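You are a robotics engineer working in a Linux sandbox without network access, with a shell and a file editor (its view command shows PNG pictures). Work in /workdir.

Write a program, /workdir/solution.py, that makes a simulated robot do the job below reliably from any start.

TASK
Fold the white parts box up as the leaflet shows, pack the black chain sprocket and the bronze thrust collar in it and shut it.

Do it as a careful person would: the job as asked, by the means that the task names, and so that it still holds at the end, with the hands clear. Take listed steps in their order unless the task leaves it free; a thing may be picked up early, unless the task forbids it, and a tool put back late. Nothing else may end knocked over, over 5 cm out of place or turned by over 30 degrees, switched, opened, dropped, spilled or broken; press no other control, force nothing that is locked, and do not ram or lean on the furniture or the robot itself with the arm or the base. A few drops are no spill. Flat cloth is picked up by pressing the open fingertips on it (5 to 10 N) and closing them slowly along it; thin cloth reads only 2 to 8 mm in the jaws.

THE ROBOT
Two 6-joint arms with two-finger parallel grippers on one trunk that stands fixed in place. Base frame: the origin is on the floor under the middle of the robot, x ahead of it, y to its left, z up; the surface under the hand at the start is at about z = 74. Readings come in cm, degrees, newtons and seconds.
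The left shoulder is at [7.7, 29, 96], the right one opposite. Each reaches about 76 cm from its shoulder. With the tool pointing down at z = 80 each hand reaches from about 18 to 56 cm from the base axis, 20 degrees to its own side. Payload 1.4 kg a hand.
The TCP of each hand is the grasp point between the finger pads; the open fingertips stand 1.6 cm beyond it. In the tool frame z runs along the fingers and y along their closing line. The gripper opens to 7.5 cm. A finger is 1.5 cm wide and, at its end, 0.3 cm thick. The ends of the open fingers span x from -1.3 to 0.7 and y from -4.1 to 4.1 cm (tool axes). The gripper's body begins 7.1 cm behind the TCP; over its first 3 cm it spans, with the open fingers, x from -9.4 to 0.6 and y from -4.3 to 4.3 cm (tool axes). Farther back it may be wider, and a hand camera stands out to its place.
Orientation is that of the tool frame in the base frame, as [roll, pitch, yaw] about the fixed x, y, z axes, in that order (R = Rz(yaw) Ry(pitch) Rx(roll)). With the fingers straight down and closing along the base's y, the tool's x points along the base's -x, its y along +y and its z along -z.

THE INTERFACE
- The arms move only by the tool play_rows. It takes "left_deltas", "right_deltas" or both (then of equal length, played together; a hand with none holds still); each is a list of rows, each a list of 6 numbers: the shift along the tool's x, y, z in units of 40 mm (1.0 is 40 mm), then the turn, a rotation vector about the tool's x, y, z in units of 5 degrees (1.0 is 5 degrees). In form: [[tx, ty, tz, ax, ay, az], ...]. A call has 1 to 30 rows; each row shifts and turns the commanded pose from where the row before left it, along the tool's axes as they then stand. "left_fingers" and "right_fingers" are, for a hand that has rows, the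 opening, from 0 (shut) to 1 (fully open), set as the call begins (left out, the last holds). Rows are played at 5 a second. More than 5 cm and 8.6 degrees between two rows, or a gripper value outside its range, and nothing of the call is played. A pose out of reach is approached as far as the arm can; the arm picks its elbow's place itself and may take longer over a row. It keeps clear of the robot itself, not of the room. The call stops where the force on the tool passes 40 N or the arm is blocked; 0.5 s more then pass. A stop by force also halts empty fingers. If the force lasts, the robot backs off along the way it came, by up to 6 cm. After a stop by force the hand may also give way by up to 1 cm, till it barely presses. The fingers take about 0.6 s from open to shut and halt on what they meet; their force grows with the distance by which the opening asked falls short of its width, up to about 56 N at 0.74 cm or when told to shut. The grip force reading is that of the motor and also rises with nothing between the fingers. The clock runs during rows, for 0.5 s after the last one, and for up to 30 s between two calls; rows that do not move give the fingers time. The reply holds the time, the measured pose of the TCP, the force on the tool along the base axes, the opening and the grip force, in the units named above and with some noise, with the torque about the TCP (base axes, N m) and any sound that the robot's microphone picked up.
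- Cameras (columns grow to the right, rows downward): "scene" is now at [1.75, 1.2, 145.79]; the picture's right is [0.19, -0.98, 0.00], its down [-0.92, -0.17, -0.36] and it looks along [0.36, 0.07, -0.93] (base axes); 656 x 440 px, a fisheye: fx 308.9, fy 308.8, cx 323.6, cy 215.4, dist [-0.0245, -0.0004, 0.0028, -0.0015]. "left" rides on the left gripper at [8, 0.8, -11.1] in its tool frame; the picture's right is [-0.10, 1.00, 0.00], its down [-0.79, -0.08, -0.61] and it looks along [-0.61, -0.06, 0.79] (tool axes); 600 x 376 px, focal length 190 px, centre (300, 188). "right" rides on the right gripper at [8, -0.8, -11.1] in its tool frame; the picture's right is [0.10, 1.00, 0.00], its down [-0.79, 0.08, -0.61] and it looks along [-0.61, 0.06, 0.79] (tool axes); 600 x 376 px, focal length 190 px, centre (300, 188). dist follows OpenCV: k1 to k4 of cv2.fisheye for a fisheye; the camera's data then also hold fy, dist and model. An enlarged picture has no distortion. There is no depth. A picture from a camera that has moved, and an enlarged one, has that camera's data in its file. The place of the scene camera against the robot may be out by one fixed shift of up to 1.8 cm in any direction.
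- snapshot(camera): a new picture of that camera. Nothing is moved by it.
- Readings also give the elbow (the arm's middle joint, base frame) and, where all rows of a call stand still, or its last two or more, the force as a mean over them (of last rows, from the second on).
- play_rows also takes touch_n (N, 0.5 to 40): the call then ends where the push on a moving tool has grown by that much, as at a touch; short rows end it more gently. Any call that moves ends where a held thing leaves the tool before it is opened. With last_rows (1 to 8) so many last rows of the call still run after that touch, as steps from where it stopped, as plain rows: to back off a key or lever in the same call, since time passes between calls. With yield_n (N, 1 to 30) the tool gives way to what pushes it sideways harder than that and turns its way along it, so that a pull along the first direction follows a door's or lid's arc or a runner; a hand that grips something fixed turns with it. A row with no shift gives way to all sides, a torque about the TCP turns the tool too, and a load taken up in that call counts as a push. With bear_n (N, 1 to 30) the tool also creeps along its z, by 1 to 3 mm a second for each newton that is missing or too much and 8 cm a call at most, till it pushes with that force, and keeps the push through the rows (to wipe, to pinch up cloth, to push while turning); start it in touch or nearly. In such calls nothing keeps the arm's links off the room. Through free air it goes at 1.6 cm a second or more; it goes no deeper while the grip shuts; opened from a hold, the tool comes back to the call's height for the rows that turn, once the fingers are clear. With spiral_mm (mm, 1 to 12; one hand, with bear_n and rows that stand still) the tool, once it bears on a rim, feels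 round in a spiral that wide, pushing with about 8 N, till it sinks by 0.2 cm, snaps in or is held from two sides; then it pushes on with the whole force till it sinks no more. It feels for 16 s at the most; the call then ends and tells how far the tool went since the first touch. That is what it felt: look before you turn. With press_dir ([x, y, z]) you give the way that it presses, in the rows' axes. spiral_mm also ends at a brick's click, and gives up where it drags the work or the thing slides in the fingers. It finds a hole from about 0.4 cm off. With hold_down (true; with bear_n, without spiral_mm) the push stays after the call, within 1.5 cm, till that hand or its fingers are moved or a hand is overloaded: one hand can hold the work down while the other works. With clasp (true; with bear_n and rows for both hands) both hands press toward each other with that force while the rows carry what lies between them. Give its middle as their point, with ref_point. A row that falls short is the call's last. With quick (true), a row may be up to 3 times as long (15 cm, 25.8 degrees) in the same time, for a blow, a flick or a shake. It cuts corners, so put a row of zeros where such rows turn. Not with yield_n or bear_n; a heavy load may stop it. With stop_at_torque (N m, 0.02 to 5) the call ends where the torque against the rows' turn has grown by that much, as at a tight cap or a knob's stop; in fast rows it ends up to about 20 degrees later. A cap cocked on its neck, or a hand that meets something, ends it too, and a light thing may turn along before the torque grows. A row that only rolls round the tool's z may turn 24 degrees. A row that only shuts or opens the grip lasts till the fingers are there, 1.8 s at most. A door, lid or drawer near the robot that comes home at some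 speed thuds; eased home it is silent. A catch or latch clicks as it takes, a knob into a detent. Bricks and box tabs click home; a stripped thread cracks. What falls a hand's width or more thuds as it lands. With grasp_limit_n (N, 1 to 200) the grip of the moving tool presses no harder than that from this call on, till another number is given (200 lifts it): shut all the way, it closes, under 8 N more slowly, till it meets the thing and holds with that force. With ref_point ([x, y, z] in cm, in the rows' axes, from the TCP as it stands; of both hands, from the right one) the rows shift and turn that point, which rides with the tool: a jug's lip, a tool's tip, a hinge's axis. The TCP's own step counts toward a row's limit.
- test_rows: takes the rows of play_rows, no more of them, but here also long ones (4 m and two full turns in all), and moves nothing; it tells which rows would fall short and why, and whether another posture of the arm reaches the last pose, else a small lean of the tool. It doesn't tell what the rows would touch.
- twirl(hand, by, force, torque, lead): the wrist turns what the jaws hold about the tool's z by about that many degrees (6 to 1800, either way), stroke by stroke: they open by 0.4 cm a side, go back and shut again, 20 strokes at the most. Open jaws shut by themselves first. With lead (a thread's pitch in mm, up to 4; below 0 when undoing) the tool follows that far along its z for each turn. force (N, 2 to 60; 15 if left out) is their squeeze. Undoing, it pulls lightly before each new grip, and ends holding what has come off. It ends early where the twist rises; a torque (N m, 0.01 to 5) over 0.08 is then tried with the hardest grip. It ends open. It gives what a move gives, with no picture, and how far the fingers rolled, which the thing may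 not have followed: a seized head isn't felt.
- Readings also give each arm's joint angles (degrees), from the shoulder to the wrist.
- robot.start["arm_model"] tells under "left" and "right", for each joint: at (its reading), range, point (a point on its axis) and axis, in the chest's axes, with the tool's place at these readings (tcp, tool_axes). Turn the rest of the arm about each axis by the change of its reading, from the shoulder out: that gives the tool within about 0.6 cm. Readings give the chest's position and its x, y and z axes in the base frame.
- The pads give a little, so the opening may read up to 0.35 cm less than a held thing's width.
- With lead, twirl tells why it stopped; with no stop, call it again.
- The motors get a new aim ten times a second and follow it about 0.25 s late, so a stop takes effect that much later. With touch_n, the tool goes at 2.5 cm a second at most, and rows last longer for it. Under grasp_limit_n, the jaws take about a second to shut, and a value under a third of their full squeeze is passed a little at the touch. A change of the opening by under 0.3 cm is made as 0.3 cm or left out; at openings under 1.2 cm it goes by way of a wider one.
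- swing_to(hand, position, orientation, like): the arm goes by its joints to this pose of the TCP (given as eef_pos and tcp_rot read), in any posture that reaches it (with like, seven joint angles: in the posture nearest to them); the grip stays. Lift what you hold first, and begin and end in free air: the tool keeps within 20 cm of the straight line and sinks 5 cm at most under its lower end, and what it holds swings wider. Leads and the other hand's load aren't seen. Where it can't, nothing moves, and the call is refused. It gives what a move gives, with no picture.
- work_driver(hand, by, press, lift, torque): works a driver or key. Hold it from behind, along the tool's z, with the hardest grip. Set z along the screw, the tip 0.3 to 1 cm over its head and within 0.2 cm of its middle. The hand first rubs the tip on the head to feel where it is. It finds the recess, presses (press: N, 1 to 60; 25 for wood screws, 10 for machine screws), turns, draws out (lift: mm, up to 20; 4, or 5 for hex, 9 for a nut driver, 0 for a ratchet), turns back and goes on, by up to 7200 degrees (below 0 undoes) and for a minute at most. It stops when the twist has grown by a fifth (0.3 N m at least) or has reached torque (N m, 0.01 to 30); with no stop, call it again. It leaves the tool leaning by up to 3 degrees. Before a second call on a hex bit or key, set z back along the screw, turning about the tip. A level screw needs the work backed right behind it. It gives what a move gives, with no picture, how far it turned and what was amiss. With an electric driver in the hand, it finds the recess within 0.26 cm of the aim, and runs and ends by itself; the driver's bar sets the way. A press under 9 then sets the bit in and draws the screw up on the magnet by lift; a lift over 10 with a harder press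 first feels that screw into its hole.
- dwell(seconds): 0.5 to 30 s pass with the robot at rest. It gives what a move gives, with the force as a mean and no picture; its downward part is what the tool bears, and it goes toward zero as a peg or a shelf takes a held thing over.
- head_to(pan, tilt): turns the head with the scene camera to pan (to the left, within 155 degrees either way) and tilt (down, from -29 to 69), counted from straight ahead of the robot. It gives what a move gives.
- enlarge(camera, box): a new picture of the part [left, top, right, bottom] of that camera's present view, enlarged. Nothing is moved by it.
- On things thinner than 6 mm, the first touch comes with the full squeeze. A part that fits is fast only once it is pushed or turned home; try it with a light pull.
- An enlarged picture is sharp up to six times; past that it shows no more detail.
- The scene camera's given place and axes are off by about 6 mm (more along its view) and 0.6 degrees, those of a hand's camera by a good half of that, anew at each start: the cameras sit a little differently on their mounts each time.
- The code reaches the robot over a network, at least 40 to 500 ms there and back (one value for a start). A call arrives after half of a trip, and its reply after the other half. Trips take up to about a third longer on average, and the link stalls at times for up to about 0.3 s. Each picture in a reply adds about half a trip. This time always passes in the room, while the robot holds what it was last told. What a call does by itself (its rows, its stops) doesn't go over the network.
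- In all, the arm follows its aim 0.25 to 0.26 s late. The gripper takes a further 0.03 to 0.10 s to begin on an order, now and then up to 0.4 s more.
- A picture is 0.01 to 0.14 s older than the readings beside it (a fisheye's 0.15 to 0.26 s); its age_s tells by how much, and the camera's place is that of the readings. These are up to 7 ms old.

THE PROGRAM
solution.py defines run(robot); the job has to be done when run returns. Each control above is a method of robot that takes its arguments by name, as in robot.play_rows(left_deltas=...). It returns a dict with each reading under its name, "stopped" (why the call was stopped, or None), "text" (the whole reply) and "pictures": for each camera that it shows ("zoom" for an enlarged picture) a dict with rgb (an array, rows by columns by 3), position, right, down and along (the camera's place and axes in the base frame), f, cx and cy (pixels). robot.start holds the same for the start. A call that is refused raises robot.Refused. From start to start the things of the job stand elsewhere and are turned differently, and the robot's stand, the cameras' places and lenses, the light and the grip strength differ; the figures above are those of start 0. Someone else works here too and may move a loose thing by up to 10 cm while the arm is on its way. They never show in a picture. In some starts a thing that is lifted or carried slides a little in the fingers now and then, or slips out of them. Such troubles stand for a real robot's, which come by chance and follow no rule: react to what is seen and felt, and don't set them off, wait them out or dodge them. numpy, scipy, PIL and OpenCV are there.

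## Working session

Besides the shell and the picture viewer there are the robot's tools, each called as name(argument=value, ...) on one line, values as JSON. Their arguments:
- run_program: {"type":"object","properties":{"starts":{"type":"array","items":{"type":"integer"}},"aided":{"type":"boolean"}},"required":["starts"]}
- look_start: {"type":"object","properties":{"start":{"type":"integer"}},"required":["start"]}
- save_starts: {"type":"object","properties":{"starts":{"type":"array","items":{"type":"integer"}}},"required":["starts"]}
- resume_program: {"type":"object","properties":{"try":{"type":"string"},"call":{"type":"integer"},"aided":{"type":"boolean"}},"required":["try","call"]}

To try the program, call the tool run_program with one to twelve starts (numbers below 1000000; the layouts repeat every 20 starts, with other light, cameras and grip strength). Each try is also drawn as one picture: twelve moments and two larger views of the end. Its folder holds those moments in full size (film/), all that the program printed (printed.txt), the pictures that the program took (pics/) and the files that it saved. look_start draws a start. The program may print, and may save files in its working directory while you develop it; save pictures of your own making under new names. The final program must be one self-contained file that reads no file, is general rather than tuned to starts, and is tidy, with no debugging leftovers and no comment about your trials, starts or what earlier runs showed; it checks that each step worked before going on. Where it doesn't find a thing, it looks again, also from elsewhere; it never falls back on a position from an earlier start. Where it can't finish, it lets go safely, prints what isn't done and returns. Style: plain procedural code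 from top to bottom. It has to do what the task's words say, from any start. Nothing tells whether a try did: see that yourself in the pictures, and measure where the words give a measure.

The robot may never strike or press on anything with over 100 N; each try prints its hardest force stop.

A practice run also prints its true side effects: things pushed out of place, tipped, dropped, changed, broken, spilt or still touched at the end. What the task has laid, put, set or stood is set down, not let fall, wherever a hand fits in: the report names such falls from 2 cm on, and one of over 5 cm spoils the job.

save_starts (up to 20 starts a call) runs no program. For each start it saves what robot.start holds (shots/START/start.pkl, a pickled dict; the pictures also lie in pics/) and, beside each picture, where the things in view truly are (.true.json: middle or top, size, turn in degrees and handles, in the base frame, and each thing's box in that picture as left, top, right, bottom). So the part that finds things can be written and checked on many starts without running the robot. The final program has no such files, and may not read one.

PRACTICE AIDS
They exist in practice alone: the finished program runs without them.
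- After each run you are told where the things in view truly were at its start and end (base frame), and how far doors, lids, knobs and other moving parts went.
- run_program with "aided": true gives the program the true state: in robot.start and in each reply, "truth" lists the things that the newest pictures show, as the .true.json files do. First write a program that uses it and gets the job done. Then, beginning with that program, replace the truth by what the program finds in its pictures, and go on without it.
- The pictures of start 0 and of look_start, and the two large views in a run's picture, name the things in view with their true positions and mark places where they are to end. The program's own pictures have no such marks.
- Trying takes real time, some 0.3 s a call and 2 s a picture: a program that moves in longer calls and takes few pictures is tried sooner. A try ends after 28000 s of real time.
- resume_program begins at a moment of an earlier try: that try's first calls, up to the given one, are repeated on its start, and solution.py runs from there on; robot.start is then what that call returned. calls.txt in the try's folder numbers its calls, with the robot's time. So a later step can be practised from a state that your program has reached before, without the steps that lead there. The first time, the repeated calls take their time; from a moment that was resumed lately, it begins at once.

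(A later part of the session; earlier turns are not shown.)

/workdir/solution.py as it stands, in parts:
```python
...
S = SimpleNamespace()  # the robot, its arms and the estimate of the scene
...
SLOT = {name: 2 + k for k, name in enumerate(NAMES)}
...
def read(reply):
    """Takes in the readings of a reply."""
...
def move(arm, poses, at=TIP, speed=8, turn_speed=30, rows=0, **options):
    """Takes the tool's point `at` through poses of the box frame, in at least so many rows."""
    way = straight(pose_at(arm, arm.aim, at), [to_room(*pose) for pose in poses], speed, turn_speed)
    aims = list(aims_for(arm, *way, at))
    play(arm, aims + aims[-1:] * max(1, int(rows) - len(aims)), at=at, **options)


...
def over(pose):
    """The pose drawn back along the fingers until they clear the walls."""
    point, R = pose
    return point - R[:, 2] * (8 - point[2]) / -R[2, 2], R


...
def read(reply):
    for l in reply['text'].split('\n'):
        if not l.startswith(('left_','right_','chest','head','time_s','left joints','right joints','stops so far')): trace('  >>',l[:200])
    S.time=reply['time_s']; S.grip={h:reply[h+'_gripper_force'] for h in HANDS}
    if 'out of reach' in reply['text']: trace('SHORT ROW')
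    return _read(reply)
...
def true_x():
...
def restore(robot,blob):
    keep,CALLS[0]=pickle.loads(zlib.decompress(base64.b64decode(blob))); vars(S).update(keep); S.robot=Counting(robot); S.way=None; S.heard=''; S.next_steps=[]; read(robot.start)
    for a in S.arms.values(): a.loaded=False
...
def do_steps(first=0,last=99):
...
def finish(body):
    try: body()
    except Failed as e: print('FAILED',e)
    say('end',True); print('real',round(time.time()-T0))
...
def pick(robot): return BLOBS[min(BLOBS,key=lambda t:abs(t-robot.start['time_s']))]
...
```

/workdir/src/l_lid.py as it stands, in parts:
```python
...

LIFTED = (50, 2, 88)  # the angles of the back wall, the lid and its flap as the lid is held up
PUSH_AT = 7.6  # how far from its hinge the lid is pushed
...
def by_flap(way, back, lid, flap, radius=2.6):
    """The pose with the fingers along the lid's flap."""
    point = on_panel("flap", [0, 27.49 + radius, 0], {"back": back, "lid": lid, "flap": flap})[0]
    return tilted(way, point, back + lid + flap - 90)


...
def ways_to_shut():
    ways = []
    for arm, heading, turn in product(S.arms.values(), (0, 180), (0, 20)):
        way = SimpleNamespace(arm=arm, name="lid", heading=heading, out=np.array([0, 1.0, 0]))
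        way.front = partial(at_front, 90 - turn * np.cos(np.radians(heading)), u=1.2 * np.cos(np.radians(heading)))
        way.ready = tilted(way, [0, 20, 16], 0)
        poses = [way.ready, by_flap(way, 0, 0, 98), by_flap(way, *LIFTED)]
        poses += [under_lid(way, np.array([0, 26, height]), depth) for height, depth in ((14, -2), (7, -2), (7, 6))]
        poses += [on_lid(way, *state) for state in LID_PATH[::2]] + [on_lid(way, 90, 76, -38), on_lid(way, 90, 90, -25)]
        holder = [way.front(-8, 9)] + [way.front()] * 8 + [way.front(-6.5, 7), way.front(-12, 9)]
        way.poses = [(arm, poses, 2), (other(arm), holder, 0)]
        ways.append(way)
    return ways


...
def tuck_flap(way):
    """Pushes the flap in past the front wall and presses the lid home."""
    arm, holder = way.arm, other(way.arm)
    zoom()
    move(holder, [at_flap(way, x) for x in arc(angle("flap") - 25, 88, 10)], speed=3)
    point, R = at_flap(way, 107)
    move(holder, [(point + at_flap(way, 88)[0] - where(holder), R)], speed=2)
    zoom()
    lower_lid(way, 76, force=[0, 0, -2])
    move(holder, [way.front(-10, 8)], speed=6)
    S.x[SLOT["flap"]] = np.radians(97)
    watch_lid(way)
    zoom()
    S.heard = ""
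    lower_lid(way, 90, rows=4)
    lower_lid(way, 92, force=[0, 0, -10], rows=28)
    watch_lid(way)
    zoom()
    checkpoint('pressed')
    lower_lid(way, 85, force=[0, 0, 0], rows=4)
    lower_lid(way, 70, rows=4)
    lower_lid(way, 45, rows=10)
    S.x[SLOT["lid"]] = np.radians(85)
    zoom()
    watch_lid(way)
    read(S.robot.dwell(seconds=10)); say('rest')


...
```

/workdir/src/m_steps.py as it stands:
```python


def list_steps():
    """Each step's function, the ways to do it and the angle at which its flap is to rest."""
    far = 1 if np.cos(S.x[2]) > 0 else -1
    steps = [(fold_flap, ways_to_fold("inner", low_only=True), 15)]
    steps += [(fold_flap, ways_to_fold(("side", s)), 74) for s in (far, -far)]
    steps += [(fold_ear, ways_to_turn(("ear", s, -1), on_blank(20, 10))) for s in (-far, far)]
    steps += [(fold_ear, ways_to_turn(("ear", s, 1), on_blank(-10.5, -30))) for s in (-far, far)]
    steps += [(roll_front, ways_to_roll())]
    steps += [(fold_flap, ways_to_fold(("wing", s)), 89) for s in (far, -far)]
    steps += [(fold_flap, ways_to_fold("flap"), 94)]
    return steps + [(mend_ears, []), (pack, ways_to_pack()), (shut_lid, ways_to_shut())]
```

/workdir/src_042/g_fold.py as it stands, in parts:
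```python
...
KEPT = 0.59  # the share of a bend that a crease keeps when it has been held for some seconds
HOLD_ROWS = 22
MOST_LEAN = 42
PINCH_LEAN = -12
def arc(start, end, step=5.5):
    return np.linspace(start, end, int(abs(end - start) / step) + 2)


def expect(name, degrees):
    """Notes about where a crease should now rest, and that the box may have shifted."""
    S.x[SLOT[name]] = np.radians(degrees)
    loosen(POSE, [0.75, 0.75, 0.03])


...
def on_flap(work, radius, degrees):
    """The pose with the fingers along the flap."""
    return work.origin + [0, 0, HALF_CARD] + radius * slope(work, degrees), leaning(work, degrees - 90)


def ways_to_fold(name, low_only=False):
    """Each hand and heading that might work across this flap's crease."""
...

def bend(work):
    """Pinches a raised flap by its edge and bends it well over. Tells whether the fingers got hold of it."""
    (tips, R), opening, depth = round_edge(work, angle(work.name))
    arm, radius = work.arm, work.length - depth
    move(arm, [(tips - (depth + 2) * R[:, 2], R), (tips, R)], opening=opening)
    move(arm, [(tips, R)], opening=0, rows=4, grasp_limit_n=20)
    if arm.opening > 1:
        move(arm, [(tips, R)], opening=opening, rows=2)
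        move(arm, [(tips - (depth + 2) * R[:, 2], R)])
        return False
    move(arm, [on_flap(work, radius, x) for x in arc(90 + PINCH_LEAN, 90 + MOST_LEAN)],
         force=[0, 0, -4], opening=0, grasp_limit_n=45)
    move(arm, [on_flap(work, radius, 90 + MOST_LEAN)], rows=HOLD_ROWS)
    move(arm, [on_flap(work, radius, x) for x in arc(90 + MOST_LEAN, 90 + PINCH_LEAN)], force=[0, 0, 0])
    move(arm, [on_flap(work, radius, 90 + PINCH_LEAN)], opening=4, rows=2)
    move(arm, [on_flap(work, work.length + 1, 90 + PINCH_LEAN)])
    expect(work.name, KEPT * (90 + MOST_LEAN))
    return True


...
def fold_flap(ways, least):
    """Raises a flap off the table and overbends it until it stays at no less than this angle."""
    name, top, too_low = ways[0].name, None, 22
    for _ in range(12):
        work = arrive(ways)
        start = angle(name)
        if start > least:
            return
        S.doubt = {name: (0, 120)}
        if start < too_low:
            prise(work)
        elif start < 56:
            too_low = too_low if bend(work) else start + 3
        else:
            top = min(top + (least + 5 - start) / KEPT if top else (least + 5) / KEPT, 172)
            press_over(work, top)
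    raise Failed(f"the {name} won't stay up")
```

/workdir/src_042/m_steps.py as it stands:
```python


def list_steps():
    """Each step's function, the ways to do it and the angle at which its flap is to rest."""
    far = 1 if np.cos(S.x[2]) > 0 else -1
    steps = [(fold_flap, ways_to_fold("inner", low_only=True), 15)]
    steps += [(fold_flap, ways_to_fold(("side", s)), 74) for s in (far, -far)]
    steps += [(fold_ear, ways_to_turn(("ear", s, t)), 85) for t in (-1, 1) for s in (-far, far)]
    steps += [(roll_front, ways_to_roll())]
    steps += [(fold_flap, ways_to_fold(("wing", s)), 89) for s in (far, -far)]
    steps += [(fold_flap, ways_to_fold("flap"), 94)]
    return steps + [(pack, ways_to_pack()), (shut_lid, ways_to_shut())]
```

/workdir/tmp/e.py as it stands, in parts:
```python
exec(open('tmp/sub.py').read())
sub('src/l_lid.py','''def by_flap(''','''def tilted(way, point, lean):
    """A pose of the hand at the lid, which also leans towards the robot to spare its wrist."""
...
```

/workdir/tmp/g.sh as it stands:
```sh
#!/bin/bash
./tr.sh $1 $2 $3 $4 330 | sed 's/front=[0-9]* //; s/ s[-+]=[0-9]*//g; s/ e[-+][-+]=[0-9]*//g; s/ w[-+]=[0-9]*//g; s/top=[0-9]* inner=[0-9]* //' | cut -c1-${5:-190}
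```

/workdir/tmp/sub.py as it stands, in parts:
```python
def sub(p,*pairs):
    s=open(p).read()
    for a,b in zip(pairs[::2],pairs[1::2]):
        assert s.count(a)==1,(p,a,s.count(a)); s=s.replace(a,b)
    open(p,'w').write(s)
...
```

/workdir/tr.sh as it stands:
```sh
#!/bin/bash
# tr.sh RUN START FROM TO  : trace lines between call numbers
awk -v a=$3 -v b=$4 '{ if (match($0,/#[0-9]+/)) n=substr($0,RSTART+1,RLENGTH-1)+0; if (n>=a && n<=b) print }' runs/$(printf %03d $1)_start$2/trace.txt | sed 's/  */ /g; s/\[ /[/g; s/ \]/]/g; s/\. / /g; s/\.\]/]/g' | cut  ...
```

```bash
cd /workdir; tmp/g.sh 46 18 480 520
```

```text
#481 unbend:2 r [1.2 25.9 7.8] d [0 -0.3 0.1] F [-1 -1 3] op 4.03 g 0 back=15 flap=95 B[38.0, 17.1, 74.1],-156,0
#482 unbend:2 r [1.2 25.9 7.8] d [-0.1 0.1 0] F [-2 -0 2] op 0.23 g 29 back=15 flap=96 B[38.0, 17.1, 74.1],-156,0
#483 unbend:3 r [1.2 28 8.5] d [1.4 0.8 -1.4] F [-5 3 -2] op 0.24 g 29 back=15 lid=-2 flap=46 B[37.9, 16.7, 74.1],-158,0
#484 unbend:3 r [1.2 28 8.5] d [1.3 0.8 -1.3] F [-5 3 -0] op 0.23 g 28 back=15 lid=-2 flap=45 B[37.9, 16.7, 74.1],-158,0
#485 unbend:4 r [1.2 27.7 7.8] d [-0.5 0.3 0.4] F [7 -0 1] op 0.23 g 28 back=16 flap=57 B[38.3, 16.9, 74.1],-155,0
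#486 unbend:4 r [1.2 27.7 7.8] d [0.1 0.2 0.1] F [8 -1 -0] op 4.03 g 0 back=16 flap=71 B[38.3, 16.9, 74.1],-155,0
#487 unbend:4 r [1.2 20 16] d [-0 -0.5 0.2] F [9 2 -3] op 4.03 g 0 back=16 flap=71 B[38.3, 16.9, 74.1],-155,0
#488 swing_lid:4 r [1.2 23.7 1.1] d [0 0 0.1] F [-0 1 2] op 0.00 g 39 back=18 flap=71 B[38.3, 16.9, 74.1],-155,0
#489 swing_lid:6 r [1.2 17 9.3] d [-0.1 0.3 0.2] F [-2 4 0] op 0.00 g 38 back=42 lid=11 flap=84 B[38.3, 17.0, 74.1],-155,0
#490 swing_lid:6 r [1.2 11.2 12.5] d [-0.1 0.7 -1.1] F [0 2 -4] op 0.00 g 39 back=69 lid=8 flap=84 B[38.3, 17.0, 74.1],-155,0
#491 swing_lid:6 r [1.2 6.5 12.6] d [-0.4 0.6 0] F [5 4 1] op 0.00 g 39 back=90 lid=11 flap=84 B[38.3, 17.0, 74.1],-155,0
#492 swing_lid:6 r [1.2 1.9 10.8] d [-0.8 1 0.1] F [5 4 1] op 0.00 g 39 back=90 lid=49 flap=84 B[38.3, 17.0, 74.1],-155,0
#493 swing_lid:6 r [1.2 1.4 10.2] d [-0.7 0.8 0.3] F [6 4 1] op 0.00 g 39 back=90 lid=55 flap=84 B[38.3, 17.0, 74.1],-155,0
#494 swing_lid:8 l [1.2 -7.1 6.9] d [0.2 0.6 -0.4] F [0 0 -2] op 0.00 g 42 back=90 lid=54 flap=84 B[38.2, 17.3, 74.2],-155,0
#495 swing_lid:9 l [1.2 -12.5 10.5] d [0 0.6 -0.3] F [0 1 -2] op 0.00 g 42 back=90 lid=53 flap=84 B[38.1, 17.5, 74.2],-155,0
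 look 0 #496 l ok=True 49/0.68 dpose [0.1 0.2] -1.3 {'lid': -6.0, 'flap': -12.6} 1.2s back=90 lid=53 flap=84 B[38.1, 17.5, 74.2],-155,0
VISION RESET
#497 lower_lid:4 r [1.5 0.4 8.6] d [-0.7 0.4 0.7] F [6 4 2] op 0.00 g 39 back=90 lid=66 flap=84 B[37.9, 18.0, 74.1],-156,0
 look 1 #498 l ok=True 99/0.87 dpose [0.1 0.2] -0.1 {} 0.4s back=90 lid=66 flap=84 B[37.9, 18.0, 74.2],-156,0
#501 tuck_flap:4 l [1.2 -7.7 8.4] d [0 0.6 -0.3] F [0 -2 3] op 0.00 g 42 back=90 lid=66 flap=100 B[37.8, 18.2, 74.1],-156,0
#502 tuck_flap:6 l [1.2 -7.2 8.1] d [0.2 0.4 -0.7] F [0 -2 2] op 0.00 g 41 back=90 lid=66 flap=108 B[37.8, 18.2, 74.1],-156,0
#504 lower_lid:4 r [1.5 0.5 7.5] d [-0.7 0.5 0.2] F [5 3 4] op 0.00 g 39 back=87 lid=83 flap=108 B[37.8, 18.2, 74.1],-156,0
#505 tuck_flap:9 l [1.2 -10 8] d [0.2 0.4 -0.5] F [3 3 1] op 0.00 g 42 back=88 lid=84 flap=94 B[37.8, 18.2, 74.1],-156,0
 look 2 #506 l ok=True 73/0.94 dpose [0.1 0.4] -0.2 {'lid': -2.0, 'flap': 3.4} 0.3s back=88 lid=84 flap=94 B[37.8, 18.2, 74.1],-156,0
#508 lower_lid:4 r [1.6 0.8 6.6] d [-0.6 0.4 -0.1] F [-1 1 3] op 0.00 g 39 back=89 lid=91 flap=90 B[37.8, 18.2, 74.1],-156,0
#509 lower_lid:4 r [1.6 0.7 6.3] d [-0.3 0.3 -0.4] F [1 1 11] op 0.00 g 38 back=90 lid=92 flap=90 B[37.8, 18.2, 74.1],-156,0
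 look 3 #510 l ok=True 41/0.59 dpose [-0.2 0.2] -0.3 {'lid': -3.7, 'flap': 7.3} 0.8s back=90 lid=92 flap=90 B[37.8, 18.2, 74.1],-156,0
== 1102 #511 CHECKPOINT pressed back=90 lid=92 flap=90 B[37.8, 18.2, 74.1],-156,0
#512 lower_lid:4 r [1.3 0.7 6.8] d [-0.4 0.4 -0.6] F [1 0 -2] op 0.00 g 39 back=90 lid=92 flap=90 B[37.8, 18.2, 74.1],-156,0
#513 lower_lid:4 r [1.3 1.1 8.5] d [-0.1 0 -0.8] F [1 -1 -3] op 0.00 g 39 back=87 lid=83 flap=93 B[37.8, 18.2, 74.1],-156,0
#514 lower_lid:4 r [1.3 2.5 11.1] d [0 0.2 -0.9] F [-3 -3 -2] op 0.00 g 39 back=84 lid=63 flap=90 B[37.8, 18.2, 74.2],-156,0
 look 4 #516 l ok=False 0/0.00 dpose [-0.2 0.2] -0.3 {'back': 5.9, 'lid': 22.0, 'flap': 7.2} 0.8s back=84 lid=63 flap=90 B[37.8, 18.2, 74.2],-156,0
VISION RESET
== 1121 #517 rest back=83 lid=62 flap=90 B[37.8, 18.2, 74.2],-156,0
== 1121 #517 end back=83 lid=62 flap=90 B[37.8, 18.2, 74.2],-156,0
```

```bash
cd /workdir; cat > tmp/e1.py <<'E'
exec(open('tmp/sub.py').read())
sub('src/g_fold.py','''def bend(work):
    """Pinches a raised flap by its edge and bends it well over. Tells whether the fingers got hold of it."""''','''def bend(work, top):
    """Pinches a raised flap by its edge and bends it that far. Tells whether the fingers got hold of it."""''',
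'''for x in arc(90 + PINCH_LEAN, 90 + MOST_LEAN)],
         force=[0, 0, -4], opening=0, grasp_limit_n=45)
    move(arm, [on_flap(work, radius, 90 + MOST_LEAN)], rows=HOLD_ROWS)
    move(arm, [on_flap(work, radius, x) for x in arc(90 + MOST_LEAN, 90 + PINCH_LEAN)], force=[0, 0, 0])
    move(arm, [on_flap(work, radius, 90 + PINCH_LEAN)], opening=4, rows=2)
    move(arm, [on_flap(work, work.length + 1, 90 + PINCH_LEAN)])
    expect(work.name, KEPT * (90 + MOST_LEAN))
''','''for x in arc(90 + PINCH_LEAN, top)], force=[0, 0, -4], opening=0, grasp_limit_n=45)
    move(arm, [on_flap(work, radius, top)], rows=HOLD_ROWS)
    move(arm, [on_flap(work, radius, x) for x in arc(top, 90 + PINCH_LEAN)], force=[0, 0, 0])
    move(arm, [on_flap(work, radius, 90 + PINCH_LEAN)], opening=4, rows=2)
    move(arm, [on_flap(work, work.length + 1, 90 + PINCH_LEAN)])
    expect(work.name, KEPT * top)
''','too_low if bend(work) else','too_low if bend(work, min((least + 10) / KEPT, 90 + MOST_LEAN)) else')
sub('src/m_steps.py','ways_to_fold("flap"), 94)','ways_to_fold("flap"), 50)')
sub('src/l_lid.py','LIFTED = (50, 2, 88) ','LIFTED = (50, 2, 70) ','by_flap(way, 0, 0, 98)','by_flap(way, 0, 0, 56)')
sub('src/l_lid.py','''    S.x[SLOT["flap"]] = np.radians(97)
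''','''    S.x[SLOT["flap"]] = np.radians(94)
''')
E
python3 tmp/e1.py; cat > tmp/run_lid.py <<'E'
def run(robot):
    def body():
        restore(robot,pick(robot)); S.x[3:17]=true_x()[3:17]; S.doubt={}; do_steps(10,99)
    finish(body)
E
(python3 ck.py 41:18:10; cat tmp/run_lid.py) | ./b.sh; python3 -c "import ast;ast.parse(open('solution.py').read())"; python3 dry.py 18 | tail -8; grep "CHECKPOINT 10" runs/041_start18/trace.txt
```

```text
622s 255 fold_flap ('wing', 1) r cpu 1.0
666s 273 fold_flap flap r cpu 0.1
  carry l to [29.  9.] -184.0
747s 313 pack  r cpu 0.7
  carry l to [38.  9.] -184.0
  TIGHT tuck_flap 4 l arms/room/joint/table [ 7.5 12.8 36.6  7.7] {'flap': -0.5}
  TIGHT tuck_flap 6 l arms/room/joint/table [ 6.5 12.8 34.1  7.1] {'flap': -0.5}
  TIGHT tuck_flap 9 l arms/room/joint/table [ 7.  12.8 36.6  7.4] {'flap': -0.2}
== 823 #385 CHECKPOINT 10 front=90 top=80 inner=99 s-=89 w-=90 e-+=84 s+=90 w+=92 e++=70 B[42.4, 9.2, 74.2],166,0
call 385 runs/041_start18/ck_10.pkl
Traceback (most recent call last):
  File "/workdir/dry.py", line 75, in <module>
    exec(sys.argv[2] if len(sys.argv)>2 else open('tmp/steps.py').read())
    ~~~~^^^^^^^^^^^^^^^^^^^^^^^^^^^^^^^^^^^^^^^^^^^^^^^^^^^^^^^^^^^^^^^^^
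  File "<string>", line 3, in <module>
  File "/workdir/dry.py", line 46, in g
    t=time.time(); r=f(*a,**k)
                     ~^^^^^^^^
  File "SRC", line 1559, in shut_lid
  File "SRC", line 1545, in tuck_flap
AttributeError: 'types.SimpleNamespace' object has no attribute 'robot'
```

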